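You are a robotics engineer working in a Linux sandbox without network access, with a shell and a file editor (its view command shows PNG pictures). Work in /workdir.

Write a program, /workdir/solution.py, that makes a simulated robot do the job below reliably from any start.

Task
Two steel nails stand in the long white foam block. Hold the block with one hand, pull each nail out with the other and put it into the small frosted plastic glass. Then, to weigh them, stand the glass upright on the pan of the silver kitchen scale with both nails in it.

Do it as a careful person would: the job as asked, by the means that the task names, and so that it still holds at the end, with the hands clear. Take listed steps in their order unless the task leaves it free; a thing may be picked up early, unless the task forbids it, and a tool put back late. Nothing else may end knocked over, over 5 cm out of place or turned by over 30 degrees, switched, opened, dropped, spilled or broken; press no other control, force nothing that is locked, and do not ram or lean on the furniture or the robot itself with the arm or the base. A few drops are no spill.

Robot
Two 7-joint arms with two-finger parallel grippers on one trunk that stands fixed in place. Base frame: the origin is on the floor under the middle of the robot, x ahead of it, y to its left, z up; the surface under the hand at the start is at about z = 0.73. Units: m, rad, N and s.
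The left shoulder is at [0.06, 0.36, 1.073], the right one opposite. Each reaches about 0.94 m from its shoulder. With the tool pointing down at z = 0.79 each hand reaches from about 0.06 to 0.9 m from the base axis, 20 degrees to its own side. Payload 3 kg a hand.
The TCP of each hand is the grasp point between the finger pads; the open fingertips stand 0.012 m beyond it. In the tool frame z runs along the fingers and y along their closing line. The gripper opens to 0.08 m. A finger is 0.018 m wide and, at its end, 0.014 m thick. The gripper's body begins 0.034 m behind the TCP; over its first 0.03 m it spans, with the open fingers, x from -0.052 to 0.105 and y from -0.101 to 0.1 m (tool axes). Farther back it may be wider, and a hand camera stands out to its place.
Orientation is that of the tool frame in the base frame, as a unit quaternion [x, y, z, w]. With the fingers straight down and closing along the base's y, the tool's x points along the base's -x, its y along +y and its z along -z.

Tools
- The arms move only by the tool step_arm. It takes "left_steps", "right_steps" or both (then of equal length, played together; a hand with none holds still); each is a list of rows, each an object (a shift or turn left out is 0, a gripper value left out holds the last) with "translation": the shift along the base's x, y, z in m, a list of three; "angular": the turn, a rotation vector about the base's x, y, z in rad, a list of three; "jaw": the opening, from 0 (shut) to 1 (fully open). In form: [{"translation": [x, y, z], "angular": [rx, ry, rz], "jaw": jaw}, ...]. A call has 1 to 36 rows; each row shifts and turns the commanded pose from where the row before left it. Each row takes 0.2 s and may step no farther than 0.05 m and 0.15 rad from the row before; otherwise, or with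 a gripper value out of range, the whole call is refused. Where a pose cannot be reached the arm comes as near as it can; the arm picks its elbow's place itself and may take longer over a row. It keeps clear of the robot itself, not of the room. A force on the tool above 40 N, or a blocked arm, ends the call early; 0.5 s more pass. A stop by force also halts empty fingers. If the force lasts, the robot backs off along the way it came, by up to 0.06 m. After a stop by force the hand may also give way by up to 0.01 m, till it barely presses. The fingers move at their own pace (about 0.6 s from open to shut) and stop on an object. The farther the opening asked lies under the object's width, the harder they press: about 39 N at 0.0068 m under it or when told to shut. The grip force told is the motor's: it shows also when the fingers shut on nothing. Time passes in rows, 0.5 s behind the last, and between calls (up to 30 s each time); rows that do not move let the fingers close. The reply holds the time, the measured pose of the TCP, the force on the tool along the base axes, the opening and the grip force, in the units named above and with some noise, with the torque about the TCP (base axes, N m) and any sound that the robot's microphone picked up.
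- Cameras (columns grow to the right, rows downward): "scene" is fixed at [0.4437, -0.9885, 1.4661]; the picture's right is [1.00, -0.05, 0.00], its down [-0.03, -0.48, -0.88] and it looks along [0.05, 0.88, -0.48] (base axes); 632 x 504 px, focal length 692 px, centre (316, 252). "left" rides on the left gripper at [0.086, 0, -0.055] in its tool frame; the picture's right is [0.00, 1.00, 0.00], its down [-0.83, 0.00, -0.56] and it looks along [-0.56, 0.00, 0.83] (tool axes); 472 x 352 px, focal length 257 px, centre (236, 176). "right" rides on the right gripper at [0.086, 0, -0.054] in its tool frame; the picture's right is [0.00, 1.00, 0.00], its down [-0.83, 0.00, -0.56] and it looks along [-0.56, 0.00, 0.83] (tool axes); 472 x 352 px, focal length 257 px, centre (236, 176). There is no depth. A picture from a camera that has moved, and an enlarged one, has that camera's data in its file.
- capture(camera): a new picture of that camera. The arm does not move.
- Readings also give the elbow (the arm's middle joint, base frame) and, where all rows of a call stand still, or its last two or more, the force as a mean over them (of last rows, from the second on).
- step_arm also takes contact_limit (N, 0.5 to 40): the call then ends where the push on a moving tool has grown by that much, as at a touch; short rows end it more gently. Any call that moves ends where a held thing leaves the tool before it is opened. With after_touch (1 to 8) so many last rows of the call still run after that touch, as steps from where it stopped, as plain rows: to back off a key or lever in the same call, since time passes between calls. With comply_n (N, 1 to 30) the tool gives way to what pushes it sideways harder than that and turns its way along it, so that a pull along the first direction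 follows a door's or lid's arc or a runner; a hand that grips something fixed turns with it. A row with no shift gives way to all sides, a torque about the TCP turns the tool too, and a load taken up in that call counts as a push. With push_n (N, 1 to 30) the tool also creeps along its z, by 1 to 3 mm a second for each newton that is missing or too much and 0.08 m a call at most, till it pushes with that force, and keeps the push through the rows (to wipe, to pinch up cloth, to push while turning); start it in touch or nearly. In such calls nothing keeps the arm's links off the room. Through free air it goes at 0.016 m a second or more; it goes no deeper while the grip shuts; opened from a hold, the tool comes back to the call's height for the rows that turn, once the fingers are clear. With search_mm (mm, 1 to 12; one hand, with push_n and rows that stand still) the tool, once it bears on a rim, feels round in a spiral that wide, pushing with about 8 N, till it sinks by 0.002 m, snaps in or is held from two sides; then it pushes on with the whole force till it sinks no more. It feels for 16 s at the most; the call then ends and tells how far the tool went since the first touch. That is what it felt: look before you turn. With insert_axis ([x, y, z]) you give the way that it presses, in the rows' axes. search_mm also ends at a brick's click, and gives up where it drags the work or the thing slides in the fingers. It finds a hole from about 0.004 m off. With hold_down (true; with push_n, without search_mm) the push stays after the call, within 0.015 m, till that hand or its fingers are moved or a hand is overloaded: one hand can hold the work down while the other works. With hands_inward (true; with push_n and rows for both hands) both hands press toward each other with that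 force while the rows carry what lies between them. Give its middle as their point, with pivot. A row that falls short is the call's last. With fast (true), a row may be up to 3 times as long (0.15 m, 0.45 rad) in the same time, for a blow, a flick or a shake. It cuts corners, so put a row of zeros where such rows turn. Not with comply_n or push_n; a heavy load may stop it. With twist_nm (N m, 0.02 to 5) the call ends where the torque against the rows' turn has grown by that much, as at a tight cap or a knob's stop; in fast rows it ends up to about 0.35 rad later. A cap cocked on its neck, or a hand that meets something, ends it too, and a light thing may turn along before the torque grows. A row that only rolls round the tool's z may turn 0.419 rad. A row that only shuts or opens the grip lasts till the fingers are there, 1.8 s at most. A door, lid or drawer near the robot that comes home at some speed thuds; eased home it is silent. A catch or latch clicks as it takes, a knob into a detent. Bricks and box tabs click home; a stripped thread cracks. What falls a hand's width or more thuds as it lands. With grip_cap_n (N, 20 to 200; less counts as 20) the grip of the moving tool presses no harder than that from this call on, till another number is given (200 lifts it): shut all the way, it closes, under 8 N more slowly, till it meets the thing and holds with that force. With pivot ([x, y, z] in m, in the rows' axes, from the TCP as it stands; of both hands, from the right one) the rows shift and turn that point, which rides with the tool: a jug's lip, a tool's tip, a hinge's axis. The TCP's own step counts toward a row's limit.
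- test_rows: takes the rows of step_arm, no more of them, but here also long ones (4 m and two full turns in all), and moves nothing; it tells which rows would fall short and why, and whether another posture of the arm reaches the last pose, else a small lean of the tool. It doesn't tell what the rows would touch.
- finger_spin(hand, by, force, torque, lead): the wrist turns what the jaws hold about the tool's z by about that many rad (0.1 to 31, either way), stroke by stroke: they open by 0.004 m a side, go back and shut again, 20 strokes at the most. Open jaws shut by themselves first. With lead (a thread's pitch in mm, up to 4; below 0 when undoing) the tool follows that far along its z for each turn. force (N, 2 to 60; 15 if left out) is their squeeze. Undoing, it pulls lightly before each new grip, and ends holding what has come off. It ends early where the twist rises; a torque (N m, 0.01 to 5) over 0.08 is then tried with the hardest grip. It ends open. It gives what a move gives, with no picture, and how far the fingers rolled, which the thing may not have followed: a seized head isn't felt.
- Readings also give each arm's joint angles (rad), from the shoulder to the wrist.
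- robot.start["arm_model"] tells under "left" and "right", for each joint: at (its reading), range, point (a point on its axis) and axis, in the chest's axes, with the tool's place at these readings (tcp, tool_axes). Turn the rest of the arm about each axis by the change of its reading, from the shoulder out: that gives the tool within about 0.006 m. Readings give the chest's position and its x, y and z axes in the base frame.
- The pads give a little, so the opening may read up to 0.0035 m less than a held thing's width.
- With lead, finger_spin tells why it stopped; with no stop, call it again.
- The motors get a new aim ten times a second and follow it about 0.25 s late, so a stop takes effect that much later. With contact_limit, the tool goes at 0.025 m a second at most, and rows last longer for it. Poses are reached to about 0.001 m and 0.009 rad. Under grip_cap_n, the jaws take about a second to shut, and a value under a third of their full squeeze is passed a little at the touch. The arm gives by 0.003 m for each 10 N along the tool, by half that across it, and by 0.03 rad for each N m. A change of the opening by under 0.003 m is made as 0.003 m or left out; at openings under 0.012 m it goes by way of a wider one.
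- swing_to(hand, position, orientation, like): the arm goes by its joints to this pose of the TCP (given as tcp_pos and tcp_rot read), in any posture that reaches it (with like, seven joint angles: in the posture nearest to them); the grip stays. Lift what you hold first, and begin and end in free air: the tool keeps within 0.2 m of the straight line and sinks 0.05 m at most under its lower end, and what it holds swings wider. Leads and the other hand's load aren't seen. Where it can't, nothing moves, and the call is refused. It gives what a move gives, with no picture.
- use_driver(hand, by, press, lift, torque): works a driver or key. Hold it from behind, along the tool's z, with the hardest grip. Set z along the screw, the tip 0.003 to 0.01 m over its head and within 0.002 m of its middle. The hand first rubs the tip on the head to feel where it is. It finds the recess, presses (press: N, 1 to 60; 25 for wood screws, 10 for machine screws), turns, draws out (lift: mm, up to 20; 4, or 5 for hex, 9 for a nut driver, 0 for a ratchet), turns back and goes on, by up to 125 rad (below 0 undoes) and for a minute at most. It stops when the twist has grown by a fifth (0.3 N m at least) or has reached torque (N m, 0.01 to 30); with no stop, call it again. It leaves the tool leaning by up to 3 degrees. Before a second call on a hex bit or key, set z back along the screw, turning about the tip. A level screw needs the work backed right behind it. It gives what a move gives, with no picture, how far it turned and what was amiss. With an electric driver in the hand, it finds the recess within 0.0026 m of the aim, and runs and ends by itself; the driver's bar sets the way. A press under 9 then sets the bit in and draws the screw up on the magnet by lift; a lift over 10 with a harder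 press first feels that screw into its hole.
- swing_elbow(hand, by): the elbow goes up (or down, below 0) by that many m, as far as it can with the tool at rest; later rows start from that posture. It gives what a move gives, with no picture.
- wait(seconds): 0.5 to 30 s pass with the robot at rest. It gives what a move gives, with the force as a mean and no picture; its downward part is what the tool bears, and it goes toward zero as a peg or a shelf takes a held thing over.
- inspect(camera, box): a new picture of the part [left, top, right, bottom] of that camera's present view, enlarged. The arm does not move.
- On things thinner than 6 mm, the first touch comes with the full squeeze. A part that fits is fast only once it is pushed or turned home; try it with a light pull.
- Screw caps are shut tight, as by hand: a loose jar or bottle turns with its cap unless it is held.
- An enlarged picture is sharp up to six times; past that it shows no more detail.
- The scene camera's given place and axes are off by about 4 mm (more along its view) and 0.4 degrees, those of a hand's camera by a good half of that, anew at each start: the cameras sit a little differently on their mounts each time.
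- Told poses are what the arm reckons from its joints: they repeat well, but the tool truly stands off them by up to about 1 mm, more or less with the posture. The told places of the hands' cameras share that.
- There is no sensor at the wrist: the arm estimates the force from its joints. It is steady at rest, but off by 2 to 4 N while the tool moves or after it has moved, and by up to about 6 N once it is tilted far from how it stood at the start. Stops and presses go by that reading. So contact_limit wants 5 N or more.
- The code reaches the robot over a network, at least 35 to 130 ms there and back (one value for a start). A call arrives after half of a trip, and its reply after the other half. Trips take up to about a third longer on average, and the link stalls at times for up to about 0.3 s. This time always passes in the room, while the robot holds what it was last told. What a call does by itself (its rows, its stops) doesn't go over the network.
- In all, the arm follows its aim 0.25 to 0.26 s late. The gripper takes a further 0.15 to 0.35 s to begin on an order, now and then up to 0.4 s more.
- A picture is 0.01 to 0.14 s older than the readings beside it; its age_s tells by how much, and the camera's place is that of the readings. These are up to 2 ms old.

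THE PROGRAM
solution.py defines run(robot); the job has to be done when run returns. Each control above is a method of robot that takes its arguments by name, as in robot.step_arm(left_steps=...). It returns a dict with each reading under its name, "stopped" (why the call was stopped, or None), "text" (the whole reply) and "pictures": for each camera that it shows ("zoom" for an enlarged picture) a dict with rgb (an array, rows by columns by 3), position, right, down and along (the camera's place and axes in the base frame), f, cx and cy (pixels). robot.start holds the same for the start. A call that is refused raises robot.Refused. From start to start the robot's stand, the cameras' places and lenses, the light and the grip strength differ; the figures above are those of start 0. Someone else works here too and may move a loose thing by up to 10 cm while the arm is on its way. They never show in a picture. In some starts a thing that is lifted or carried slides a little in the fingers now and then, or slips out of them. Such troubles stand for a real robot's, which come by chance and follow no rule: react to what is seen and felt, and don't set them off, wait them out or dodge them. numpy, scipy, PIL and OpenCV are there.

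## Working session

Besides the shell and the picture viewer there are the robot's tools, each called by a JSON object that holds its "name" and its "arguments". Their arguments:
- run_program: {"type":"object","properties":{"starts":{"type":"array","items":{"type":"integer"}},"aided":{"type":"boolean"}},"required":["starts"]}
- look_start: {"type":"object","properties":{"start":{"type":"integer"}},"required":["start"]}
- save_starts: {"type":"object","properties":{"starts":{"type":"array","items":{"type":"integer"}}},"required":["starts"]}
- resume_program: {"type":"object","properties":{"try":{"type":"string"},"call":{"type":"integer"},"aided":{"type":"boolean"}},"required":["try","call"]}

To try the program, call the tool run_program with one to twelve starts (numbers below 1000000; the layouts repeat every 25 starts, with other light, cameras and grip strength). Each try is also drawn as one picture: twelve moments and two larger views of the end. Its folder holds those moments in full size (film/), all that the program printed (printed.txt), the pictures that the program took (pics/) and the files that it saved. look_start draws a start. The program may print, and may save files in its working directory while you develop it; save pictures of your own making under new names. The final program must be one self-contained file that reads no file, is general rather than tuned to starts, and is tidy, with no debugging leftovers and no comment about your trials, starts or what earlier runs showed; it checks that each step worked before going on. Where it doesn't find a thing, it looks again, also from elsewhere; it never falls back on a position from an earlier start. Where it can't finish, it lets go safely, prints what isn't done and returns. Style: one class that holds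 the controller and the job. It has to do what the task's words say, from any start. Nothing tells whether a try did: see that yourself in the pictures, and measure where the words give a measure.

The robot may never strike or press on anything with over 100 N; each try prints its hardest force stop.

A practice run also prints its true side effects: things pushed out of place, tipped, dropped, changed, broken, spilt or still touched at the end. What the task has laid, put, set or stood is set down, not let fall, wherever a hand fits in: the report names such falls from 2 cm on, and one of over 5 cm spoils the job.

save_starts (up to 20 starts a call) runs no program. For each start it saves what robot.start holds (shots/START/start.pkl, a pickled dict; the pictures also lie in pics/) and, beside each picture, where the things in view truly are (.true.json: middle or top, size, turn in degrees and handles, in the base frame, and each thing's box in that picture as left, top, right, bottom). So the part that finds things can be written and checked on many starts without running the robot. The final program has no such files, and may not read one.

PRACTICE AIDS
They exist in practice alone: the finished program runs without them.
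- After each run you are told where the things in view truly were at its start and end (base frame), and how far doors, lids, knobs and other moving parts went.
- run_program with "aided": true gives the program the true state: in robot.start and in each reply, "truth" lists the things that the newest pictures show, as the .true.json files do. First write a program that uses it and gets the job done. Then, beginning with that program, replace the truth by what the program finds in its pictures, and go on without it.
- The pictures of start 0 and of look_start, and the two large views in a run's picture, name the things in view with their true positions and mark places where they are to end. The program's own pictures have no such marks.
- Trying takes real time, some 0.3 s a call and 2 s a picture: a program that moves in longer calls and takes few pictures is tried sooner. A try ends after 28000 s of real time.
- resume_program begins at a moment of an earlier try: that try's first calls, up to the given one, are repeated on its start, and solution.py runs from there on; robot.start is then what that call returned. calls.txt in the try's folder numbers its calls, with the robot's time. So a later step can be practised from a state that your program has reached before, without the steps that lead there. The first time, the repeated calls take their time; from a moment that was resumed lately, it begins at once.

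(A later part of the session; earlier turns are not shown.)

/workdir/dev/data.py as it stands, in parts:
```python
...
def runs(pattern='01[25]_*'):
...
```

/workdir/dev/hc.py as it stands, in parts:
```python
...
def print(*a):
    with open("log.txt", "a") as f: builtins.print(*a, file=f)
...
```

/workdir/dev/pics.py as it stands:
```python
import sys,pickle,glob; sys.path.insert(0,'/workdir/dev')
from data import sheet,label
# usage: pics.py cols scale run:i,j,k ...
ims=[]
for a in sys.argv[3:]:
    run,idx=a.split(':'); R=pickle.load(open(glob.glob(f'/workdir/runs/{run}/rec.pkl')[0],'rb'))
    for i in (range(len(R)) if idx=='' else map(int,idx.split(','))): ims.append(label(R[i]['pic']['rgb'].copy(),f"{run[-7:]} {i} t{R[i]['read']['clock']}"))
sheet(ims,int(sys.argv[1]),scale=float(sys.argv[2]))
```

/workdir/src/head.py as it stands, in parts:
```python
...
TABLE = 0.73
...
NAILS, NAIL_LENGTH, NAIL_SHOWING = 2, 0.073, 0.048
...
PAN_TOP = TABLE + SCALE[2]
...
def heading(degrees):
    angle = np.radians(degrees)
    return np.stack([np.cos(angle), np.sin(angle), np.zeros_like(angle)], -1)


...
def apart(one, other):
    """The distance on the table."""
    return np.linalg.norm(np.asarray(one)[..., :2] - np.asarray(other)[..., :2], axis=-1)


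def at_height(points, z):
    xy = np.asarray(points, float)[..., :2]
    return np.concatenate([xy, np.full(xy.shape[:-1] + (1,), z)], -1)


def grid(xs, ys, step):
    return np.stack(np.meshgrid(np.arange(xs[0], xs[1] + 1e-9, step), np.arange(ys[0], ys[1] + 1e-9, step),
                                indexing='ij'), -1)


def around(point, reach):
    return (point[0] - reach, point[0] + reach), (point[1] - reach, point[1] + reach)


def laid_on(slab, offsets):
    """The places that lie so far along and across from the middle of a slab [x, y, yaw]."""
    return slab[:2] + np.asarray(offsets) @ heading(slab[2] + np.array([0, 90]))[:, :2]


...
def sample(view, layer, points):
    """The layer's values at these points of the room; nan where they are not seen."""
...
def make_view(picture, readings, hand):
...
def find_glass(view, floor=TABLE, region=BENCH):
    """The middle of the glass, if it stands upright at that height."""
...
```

View /workdir/view/m.png

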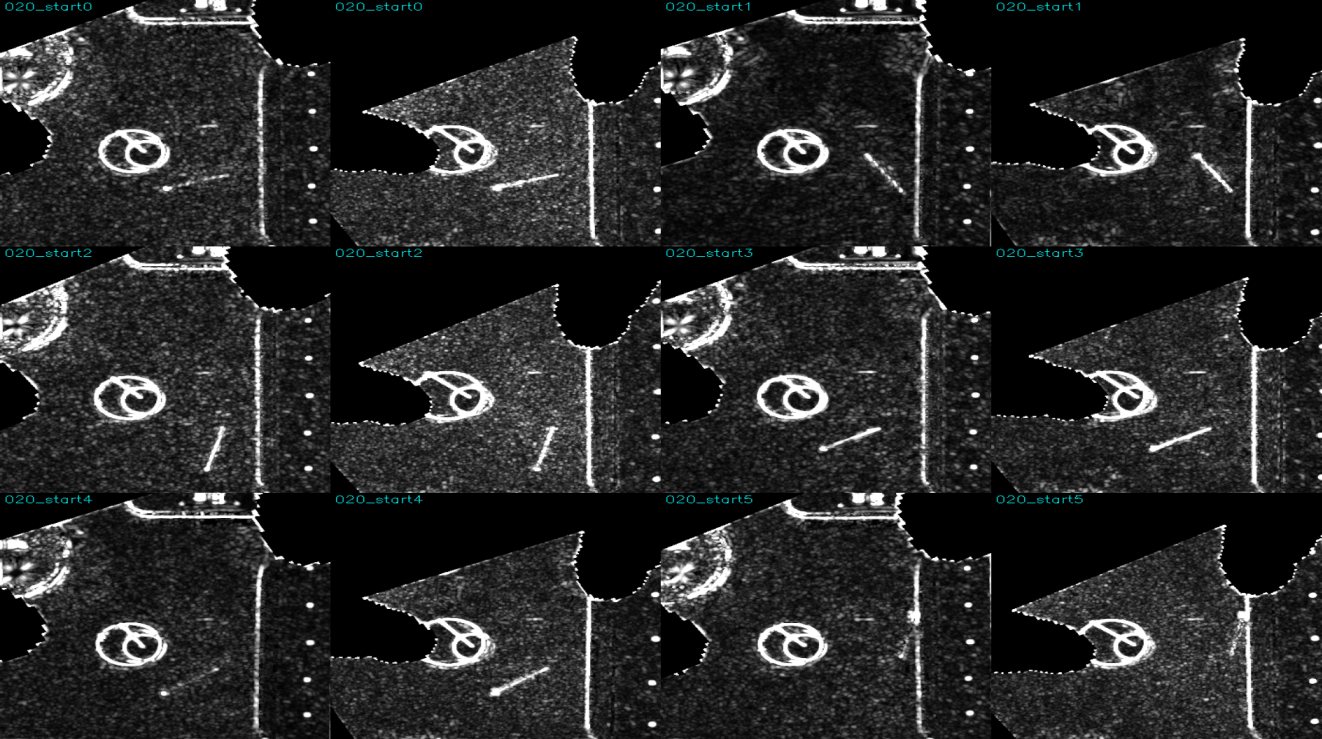

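```bash
cd /workdir; cat > dev/t11.py <<'E'
import sys,time; sys.path.insert(0,'dev'); sys.path.insert(0,'src')
from data import *
from head import *
np.set_printoptions(precision=2,suppress=True,linewidth=220)
for r in runs('020_start[0-6]'):
    if r['tag'] in ('nail',):
        v=make_view(r['pic'],r['read'],r['hand'])
        rgb=cv2.GaussianBlur(np.asarray(r['pic']['rgb'],np.float32),(0,0),0.7)
        v['r']=np.log(rgb[...,0]+20); v['w']=v['r']-np.log(rgb[...,2]+20)
        for n in r['nails']:
            if n['tilt']<80: continue
            best=None
            for yaw in np.arange(0,180,2.):
              for off in np.arange(-0.006,0.006,0.0005):
                P=np.array(n['centre'])+np.linspace(-0.03,0.03,30)[:,None]*heading(yaw)+off*heading(yaw+90)
                s=np.nanmean(sample(v,'w',P)-(sample(v,'w',P+0.004*heading(yaw+90))+sample(v,'w',P-0.004*heading(yaw+90)))/2)
                if best is None or s<best[0]: best=(s,yaw,off,P)
            s,yaw,off,P=best
            pr=lambda l:(lambda a:((a-(a[0]+a[-1])/2)*100).round().astype(int))(np.array([np.nanmean(sample(v,l,P+d*heading(yaw+90))) for d in np.arange(-0.005,0.0051,0.001)]))
            print(r['run'][-1],f"{v['position'][2]-TABLE:.2f} {r['pic']['along'][2]:.2f}",yaw,n['yaw'],'w',pr('w'),'r',pr('r'))
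E
python3 dev/t11.py 2>/dev/null
```

```text
0 0.40 -1.00 110.0 -162.0 w [-1 -2 -4 -6 -8 -8 -7 -5 -3  0  1] r [ 2  1 -2 -5 -8 -9 -9 -8 -6 -4 -2]
0 0.26 -1.00 108.0 -162.0 w [  0  -1  -3  -6 -10 -13 -10  -5  -2  -1   0] r [  3   1  -1  -4  -6  -8 -12 -12  -8  -5  -3]
0 0.27 -0.93 108.0 -162.0 w [ 1  0 -1 -2 -5 -6 -6 -4 -3 -1 -1] r [ -2  -4  -9 -14 -15 -13 -10  -5  -1   1   2]
1 0.40 -1.00 32.0 -59.0 w [ 2  0 -2 -4 -6 -7 -6 -5 -4 -3 -2] r [  4   2  -1  -5  -9 -11 -12 -10  -7  -5  -4]
1 0.26 -1.00 32.0 -59.0 w [  2   1  -1  -4  -8 -13 -10  -6  -4  -3  -2] r [  4   2   1  -3  -5  -4 -11 -12  -7  -5  -4]
1 0.26 -0.91 32.0 -59.0 w [ 1  0 -1 -2 -4 -5 -4 -4 -3 -2 -1] r [  3   2  -1  -7 -12 -12 -13  -9  -5  -4  -3]
2 0.40 -1.00 166.0 -103.0 w [-1 -3 -4 -4 -5 -6 -5 -4 -2  0  1] r [  0  -2  -6 -11 -14 -12  -8  -4  -2  -1   0]
2 0.26 -1.00 166.0 -103.0 w [  0  -1  -4  -5  -9 -11  -8  -5  -2  -1   0] r [  2   0  -3 -13 -18 -16 -14 -10  -7  -4  -2]
2 0.26 -0.95 166.0 -103.0 w [ -1  -1  -3  -4  -6 -10  -9  -5  -2   0   1] r [ -1  -3  -6 -15 -21 -14 -10  -7  -2   0   1]
3 0.40 -1.00 116.0 33.0 w [ 1  0 -1 -3 -5 -7 -5 -3 -2 -2 -1] r [  4   3   1  -1  -3  -6 -12 -15 -13  -8  -4]
3 0.26 -1.00 120.0 33.0 w [ 1  0 -2 -5 -6 -9 -8 -6 -4 -2 -1] r [  7   5   4   0 -11 -17 -21 -18 -12  -9  -7]
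3 0.27 -0.93 120.0 33.0 w [  0  -2  -4  -5  -9 -11  -9  -5  -2  -1   0] r [ -1  -3  -9 -18 -18 -12  -7  -6  -4  -1   1]
4 0.40 -1.00 126.0 -144.0 w [-1 -2 -3 -4 -6 -6 -6 -4 -2 -1  1] r [ 3  1 -2 -5 -7 -8 -8 -7 -6 -5 -3]
4 0.26 -1.00 126.0 -144.0 w [ -1  -2  -4  -7 -11 -13 -10  -6  -3  -1   1] r [ 3  1 -2 -5 -6 -5 -7 -9 -8 -6 -3]
4 0.26 -0.91 126.0 -144.0 w [ 2  1  0 -1 -3 -4 -4 -3 -2 -2 -2] r [ -2  -6 -12 -17 -16 -12  -8  -4  -1   0   2]
5 0.40 -1.00 172.0 82.0 w [ 1  0 -1 -3 -4 -5 -4 -3 -3 -2 -1] r [-13 -13 -11  -9  -7  -5  -2   1   5  10  13]
5 0.26 -1.00 170.0 82.0 w [ 2  1 -1 -3 -7 -8 -7 -5 -3 -2 -2] r [-15 -15 -14 -12  -5   2   5   8  11  13  15]
5 0.27 -0.95 168.0 82.0 w [ 2  1 -1 -3 -5 -6 -6 -5 -4 -3 -2] r [-16 -17 -20 -22 -20 -11   1   9  13  15  16]
6 0.40 -1.00 72.0 163.0 w [ 1  0 -2 -5 -7 -9 -9 -7 -5 -3 -1] r [ 0 -1 -3 -5 -7 -7 -7 -6 -4 -2  0]
6 0.26 -1.00 72.0 163.0 w [  1   0  -3  -8 -14 -17 -13  -7  -4  -2  -1] r [-1 -4 -6 -8 -7 -5 -7 -6 -3 -1  1]
6 0.26 -0.93 76.0 163.0 w [ 2  1  0 -2 -4 -5 -5 -4 -3 -2 -2] r [ -1  -3  -5  -7  -8 -10 -11 -10  -7  -2   1]
```

```bash
cd /workdir; cat > dev/t10.py <<'E'
import sys,time; sys.path.insert(0,'dev'); sys.path.insert(0,'src')
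from data import *
from head import *
from scipy.ndimage import uniform_filter1d
np.set_printoptions(precision=3,suppress=True,linewidth=200)
def find_lying_nail(view, floor, middle, reach):
    cell = grid(*around((0, 0), reach), 0.001)
    length = round(1000 * NAIL_LENGTH)
    out=[]
    for yaw in range(-90, 90, 3):
        places = laid_on(np.append(middle[:2], yaw), cell)
        plan = sample(view, 'red', at_height(places, floor + 0.001))
        plan = sum(np.roll(plan, s, 0) for s in range(-3, 4)) / 7
        sides = np.array([np.roll(plan, s, 1) - plan for s in (-8, -5, 5, 8)])
        line = np.clip((sides.min(0) - LOW) / FULL, 0, 1) * (np.ptp(sides, axis=0) < PTP)
        body = uniform_filter1d(np.nan_to_num(line), length, 0)
        beyond = uniform_filter1d(np.nan_to_num(np.clip(abs(sides[1:3].mean(0)) / 0.08, 0, 1), nan=1), 10, 0)
        score = body - 0.5 * np.maximum(np.roll(beyond, length // 2 + 10, 0), np.roll(beyond, -length // 2 - 10, 0))
        for _ in range(2):
            peak = np.unravel_index(score.argmax(), score.shape); out.append((score[peak], np.append(places[peak], yaw)))
            score[apart(places, places[peak]) < 0.04] = -9
    out.sort(key=lambda o:-o[0]); res=[]
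    for o in out:
        if all(apart(o[1],p[1])>0.04 for p in res): res.append(o)
    return res[:2]
LOW,FULL,PTP=map(float,sys.argv[1:4]); T=[];F=[]
for r in runs('020_start[0-7]'):
    if r['tag'] in ('nail','glass') :
        v=make_view(r['pic'],r['read'],r['hand']); d=[]
        rgb=cv2.GaussianBlur(np.asarray(r['pic']['rgb'],np.float32),(0,0),0.7)
        v['red']=(np.log(rgb[...,0]+20)-0.5*v['blue']).astype(np.float32)
        g=np.array(r['known']['frosted plastic glass']['centre'])
        t=time.time(); out=find_lying_nail(v,TABLE,np.array([0.72,g[1]+0.02]),0.2); t=time.time()-t
        s=''
        for sc,n in out:
            e=[np.round(1000*(n[:2]-x['centre'][:2])).astype(int) for x in r['nails'] if x['tilt']>80 and apart(n,x['centre'])<0.02]
            s+=f" {sc:.2f}{'T'+str(e[0]) if e else 'f'+str(n[:2])}"
        if r['tag']=='nail' or out[0][0]>0.3: print(r['run'][-1:],r['tag'],f"h{v['position'][2]-TABLE:.2f}",s)
print(t)
E
python3 dev/t10.py 0.005 0.03 0.15
```

```text
0 nail h0.40  0.95T[1 4] 0.92f[0.738 0.16 ]
0 nail h0.26  0.97T[0 0] 0.81f[0.757 0.078]
0 nail h0.27  0.97T[0 1] 0.90f[0.68  0.076]
0 glass h0.40  0.97f[0.792 0.008] 0.87f[ 0.725 -0.204]
0 glass h0.26  0.35f[ 0.586 -0.02 ] 0.28f[ 0.631 -0.045]
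0 glass h0.27  0.65f[ 0.594 -0.215] 0.54T[-8  5]
1 nail h0.40  0.95T[-2  1] 0.92f[0.677 0.025]
1 nail h0.26  0.98T[-2  0] 0.82f[0.724 0.024]
1 nail h0.26  0.97T[-2  0] 0.89f[ 0.693 -0.136]
1 glass h0.40  0.99T[3 0] 0.88f[ 0.722 -0.273]
1 glass h0.26  0.59f[ 0.646 -0.133] 0.40f[0.545 0.029]
1 glass h0.26  0.61f[ 0.54  -0.003] 0.60f[ 0.614 -0.137]
2 nail h0.40  0.97T[5 1] 0.95f[0.76  0.206]
2 nail h0.26  0.99T[3 0] 0.84f[0.823 0.125]
2 nail h0.26  0.98T[6 0] 0.93f[ 0.705 -0.037]
2 glass h0.40  0.81f[0.754 0.126] 0.77f[0.703 0.126]
2 glass h0.26  0.69f[0.545 0.076] 0.47f[ 0.597 -0.007]
2 glass h0.26  0.66f[0.556 0.009] 0.59f[ 0.657 -0.161]
3 nail h0.40  0.98T[0 1] 0.93f[0.664 0.08 ]
3 nail h0.26  0.98T[ 0 -2] 0.81f[0.716 0.08 ]
3 nail h0.27  0.99T[-1 -2] 0.86f[ 0.694 -0.086]
3 glass h0.40  0.99f[ 0.81  -0.002] 0.80f[ 0.723 -0.2  ]
3 glass h0.26  0.51f[0.641 0.008] 0.32f[0.544 0.06 ]
3 glass h0.27  0.92T[0 1] 0.66f[ 0.593 -0.215]
4 nail h0.40  0.97T[1 0] 0.86f[0.712 0.107]
4 nail h0.26  0.97T[-1 -1] 0.85f[0.789 0.025]
4 nail h0.26  0.97T[1 0] 0.97f[0.815 0.022]
4 glass h0.40  0.97T[1 0] 0.95f[ 0.531 -0.262]
4 glass h0.26  0.98T[0 0] 0.82f[0.655 0.028]
4 glass h0.27  0.99T[ 2 -1] 0.79f[0.684 0.027]
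5 nail h0.40  0.91f[0.673 0.124] 0.87f[0.741 0.205]
5 nail h0.26  0.90f[0.782 0.124] 0.80f[0.835 0.125]
5 nail h0.27  0.91f[ 0.71  -0.035] 0.87f[0.779 0.201]
5 glass h0.40  0.83f[0.677 0.125] 0.66f[0.717 0.125]
5 glass h0.26  0.43f[0.58 0.  ] 0.36f[0.543 0.111]
5 glass h0.27  0.90f[ 0.513 -0.   ] 0.51f[ 0.595 -0.158]
6 nail h0.40  0.90f[0.71  0.077] 0.89T[-1  1]
6 nail h0.26  0.93T[1 2] 0.85f[0.836 0.076]
6 nail h0.26  0.85f[ 0.7   -0.086] 0.85f[0.704 0.152]
6 glass h0.40  0.95T[1 4] 0.86f[ 0.53  -0.221]
6 glass h0.26  0.96T[0 4] 0.86f[0.738 0.077]
6 glass h0.26  0.95T[0 1] 0.82f[0.71  0.076]
7 nail h0.40  0.90f[0.673 0.029] 0.89f[0.81  0.029]
7 nail h0.26  0.84f[0.783 0.029] 0.79f[0.72  0.028]
7 nail h0.26  0.90f[ 0.697 -0.135] 0.88f[0.82  0.029]
7 glass h0.40  0.83f[0.765 0.03 ] 0.82f[0.716 0.029]
7 glass h0.26  0.87f[ 0.657 -0.075] 0.76f[0.659 0.029]
7 glass h0.26  0.79f[0.66  0.026] 0.51f[0.613 0.034]
1.1777091026306152
```

```bash
cd /workdir; python3 - <<'E'
s=open('dev/t10.py').read()
a=s.index("        plan = sample(view, 'red'"); b=s.index("        for _ in range(2):")
s=s[:a]+'''        plan, wood = (sample(view, layer, at_height(places, floor + 0.001)) for layer in ('red', 'wood'))
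        plan = sum(np.roll(plan, s, 0) for s in range(-3, 4)) / 7
        dip = np.minimum(np.roll(plan, 5, 1), np.roll(plan, -5, 1)) - plan
        line = np.nan_to_num(np.clip((dip - LOW) / FULL, 0, 1) * np.roll(wood, 5, 1) * np.roll(wood, -5, 1))
        beyond = cv2.dilate(uniform_filter1d(line, 16, 0), np.ones((1, 5)))
        score = uniform_filter1d(line, length, 0) - 0.5 * np.maximum(*(np.roll(beyond, s * (length // 2 + 14), 0) for s in (-1, 1)))
'''+s[b:]
s=s.replace("for x in r['nails'] if","for x in allnails if").replace("        s=''\n","        s=''; allnails=r['nails']+(allnails if r['tag']=='glass' else [])\n")
open('dev/t10.py','w').write(s)
E
python3 dev/t10.py 0.01 0.03 0.15
```

```text
0 nail h0.40  0.99T[0 3] 0.59f[0.534 0.032]
0 nail h0.26  1.00T[0 1] 0.45f[ 0.705 -0.063]
0 nail h0.27  1.00T[-1  2] 0.72f[ 0.531 -0.002]
0 glass h0.40  1.00T[-3  3] 0.76f[ 0.576 -0.144]
0 glass h0.26  0.70f[ 0.578 -0.15 ] 0.49f[ 0.576 -0.002]
0 glass h0.27  0.78f[ 0.578 -0.15 ] 0.43f[ 0.631 -0.134]
1 nail h0.40  0.97T[-2  1] 0.48f[0.536 0.009]
1 nail h0.26  0.99T[-2  0] 0.45f[ 0.702 -0.121]
1 nail h0.26  0.99T[-1  1] 0.77f[ 0.534 -0.018]
1 glass h0.40  1.00T[ 1 -1] 0.85T[-13  -6]
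1 glass h0.26  0.87f[ 0.575 -0.213] 0.64f[ 0.608 -0.188]
1 glass h0.26  0.92f[ 0.572 -0.211] 0.45f[ 0.606 -0.186]
2 nail h0.40  1.00T[5 1] 0.55f[ 0.63 -0.08]
2 nail h0.26  1.00T[2 0] 0.46f[ 0.778 -0.006]
2 nail h0.26  1.00f[0.531 0.043] 1.00T[6 0]
2 glass h0.40  0.99T[3 1] 0.57f[ 0.581 -0.093]
2 glass h0.26  0.83f[ 0.584 -0.103] 0.48f[0.571 0.006]
2 glass h0.26  0.89f[ 0.581 -0.105] 0.50f[0.604 0.032]
3 nail h0.40  1.00T[-1  0] 0.74f[0.54  0.048]
3 nail h0.26  1.00T[-1 -2] 0.46f[ 0.701 -0.07 ]
3 nail h0.27  1.00T[-1  0] 0.78f[0.53  0.023]
3 glass h0.40  1.00T[-3 -1] 0.67f[ 0.579 -0.143]
3 glass h0.26  0.88f[ 0.582 -0.15 ] 0.53f[0.581 0.004]
3 glass h0.27  0.87f[ 0.581 -0.152] 0.44f[ 0.616 -0.132]
4 nail h0.40  0.99T[1 0] 0.48f[ 0.632 -0.178]
4 nail h0.26  1.00T[-1 -1] 0.44f[ 0.777 -0.105]
4 nail h0.26  1.00T[1 0] 0.66f[ 0.533 -0.048]
4 glass h0.40  0.99T[1 0] 0.58f[0.542 0.013]
4 glass h0.26  1.00T[0 0] 0.44f[ 0.727 -0.131]
4 glass h0.27  1.00T[ 2 -1] 0.88f[ 0.535 -0.054]
5 nail h0.40  0.45f[ 0.631 -0.076] 0.35f[ 0.758 -0.048]
5 nail h0.26  0.44f[ 0.777 -0.002] 0.44f[ 0.777 -0.042]
5 nail h0.27  0.83T[-2  1] 0.80f[0.535 0.044]
5 glass h0.40  0.74f[ 0.582 -0.09 ] 0.65T[-8  2]
5 glass h0.26  0.90f[ 0.584 -0.098] 0.44f[ 0.62  -0.078]
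5 glass h0.27  0.83f[ 0.579 -0.1  ] 0.46f[ 0.616 -0.084]
6 nail h0.40  0.96T[0 3] 0.49f[0.531 0.023]
6 nail h0.26  0.95T[-1 -1] 0.45f[ 0.705 -0.065]
6 nail h0.26  0.90T[-2 -6] 0.77f[ 0.53  -0.002]
6 glass h0.40  0.98T[1 4] 0.68f[0.545 0.066]
6 glass h0.26  1.00T[0 4] 0.46f[ 0.537 -0.016]
6 glass h0.26  0.98T[0 1] 0.66f[ 0.606 -0.134]
7 nail h0.40  0.47f[ 0.536 -0.01 ] 0.45f[ 0.642 -0.18 ]
7 nail h0.26  0.46f[ 0.708 -0.139] 0.45f[ 0.771 -0.147]
7 nail h0.26  0.68f[ 0.536 -0.027] 0.67f[ 0.536 -0.081]
7 glass h0.40  0.74f[ 0.569 -0.188] 0.40f[ 0.645 -0.038]
7 glass h0.26  0.66f[ 0.575 -0.195] 0.48f[ 0.642 -0.178]
7 glass h0.26  0.52f[ 0.618 -0.183] 0.46f[ 0.664 -0.12 ]
1.3011269569396973
```

```bash
cd /workdir; python3 - <<'E'
import sys; sys.path.insert(0,'dev'); sys.path.insert(0,'src')
from data import *
from head import *
a=[];b=[];c=[]
for r in runs('020_start[013]'):
    if r['tag']=='glass' and r['pic']['along'][2]<-0.99:
        v=make_view(r['pic'],r['read'],r['hand']); g=r['known']['frosted plastic glass']['centre']
        P=at_height(grid(*around(g,0.08),0.0007),0.754)
        ch=[]
        for k in range(3): v['c']=r['pic']['rgb'][...,k].astype(np.float32); ch.append(np.nan_to_num(sample(v,'c',P)))
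        a.append(np.dstack(ch).astype(np.uint8)); b.append(np.dstack([np.nan_to_num(sample(v,'neutral',P))*127+127]*3).astype(np.uint8))
cv2.imwrite('view/m.png',np.vstack([np.hstack(a),np.hstack(b)])[...,::-1])
E
```

```text
(no output)
```

View /workdir/view/m.png

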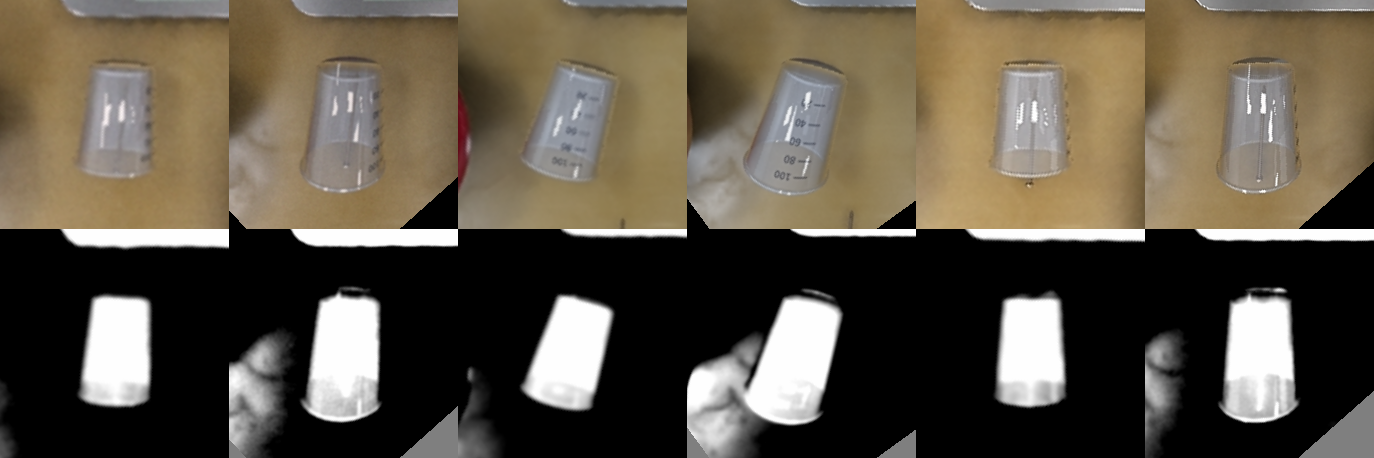

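```bash
cd /workdir; cat > dev/t12.py <<'E'
import sys,time; sys.path.insert(0,'dev'); sys.path.insert(0,'src')
from data import *
import head as H
from head import *
np.set_printoptions(precision=3,suppress=True,linewidth=200)
log=[]
f0=H.fit_rim
def f(*a):
    r=f0(*a); log.append(r); return r
H.fit_rim=f
for fn in sorted(glob.glob('runs/01[67]_*/rec.pkl')):
    R=pickle.load(open(fn,'rb')); s=''
    for i,r in enumerate(R):
        p=r['read']['right_tcp_pos']
        if i>20 and r['hand']=='right' and p[0]<0.6:
            v=make_view(r['pic'],r['read'],r['hand']); log.clear()
            g=H.find_glass(v,PAN_TOP,around((0.412,p[1]),0.16))
            best=max(log,key=lambda x:x[0]*(x[2]+0.01)); oth=[x[0] for x in log if x[2] and apart(x[1],best[1])>0.01]
            s+=f" {i}:{best[0]:.2f}{'' if best[2] else '!'}/{max(oth,default=0):.2f}"
    print(fn[5:16],s)
E
python3 dev/t12.py; python3 dev/pics.py 3 1.0 016_start13:23,25,26
```

```text
016_start13  23:0.12!/0.00 24:0.09/0.00 25:0.10/0.00 26:0.07!/0.00 27:0.18/0.00 29:0.15/0.00 30:0.15/0.00 31:0.18/0.00
017_start14  22:0.13/0.00 24:0.17/0.00 25:0.13/0.00 26:0.22/0.00
017_start15  22:0.13/0.00 24:0.17/0.00 25:0.17/0.00 26:0.18/0.00
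017_start16  22:0.11/0.00 24:0.15/0.00 25:0.16/0.00 26:0.20/0.00
017_start17  22:0.15/0.00 24:0.17/0.00 25:0.17/0.00 26:0.20/0.00
017_start18  22:0.12/0.00 24:0.15/0.00 25:0.15/0.00 26:0.18/0.00
017_start19  22:0.12/0.00 24:0.14/0.00 25:0.14/0.00 26:0.19/0.00
017_start20  22:0.16/0.00 24:0.17/0.00 25:0.16/0.00 26:0.22/0.00
017_start21  23:0.16/0.00 25:0.18/0.00 26:0.18/0.00 27:0.19/0.00
017_start22  22:0.15/0.00 24:0.17/0.00 25:0.16/0.00 26:0.18/0.00
017_start23  22:0.15/0.00 24:0.17/0.00 25:0.17/0.00 26:0.20/0.00
017_start24  22:0.16/0.00 24:0.17/0.00 25:0.17/0.00 26:0.18/0.00
017_start25  22:0.13/0.00 24:0.17/0.00 25:0.17/0.00 26:0.18/0.00
```

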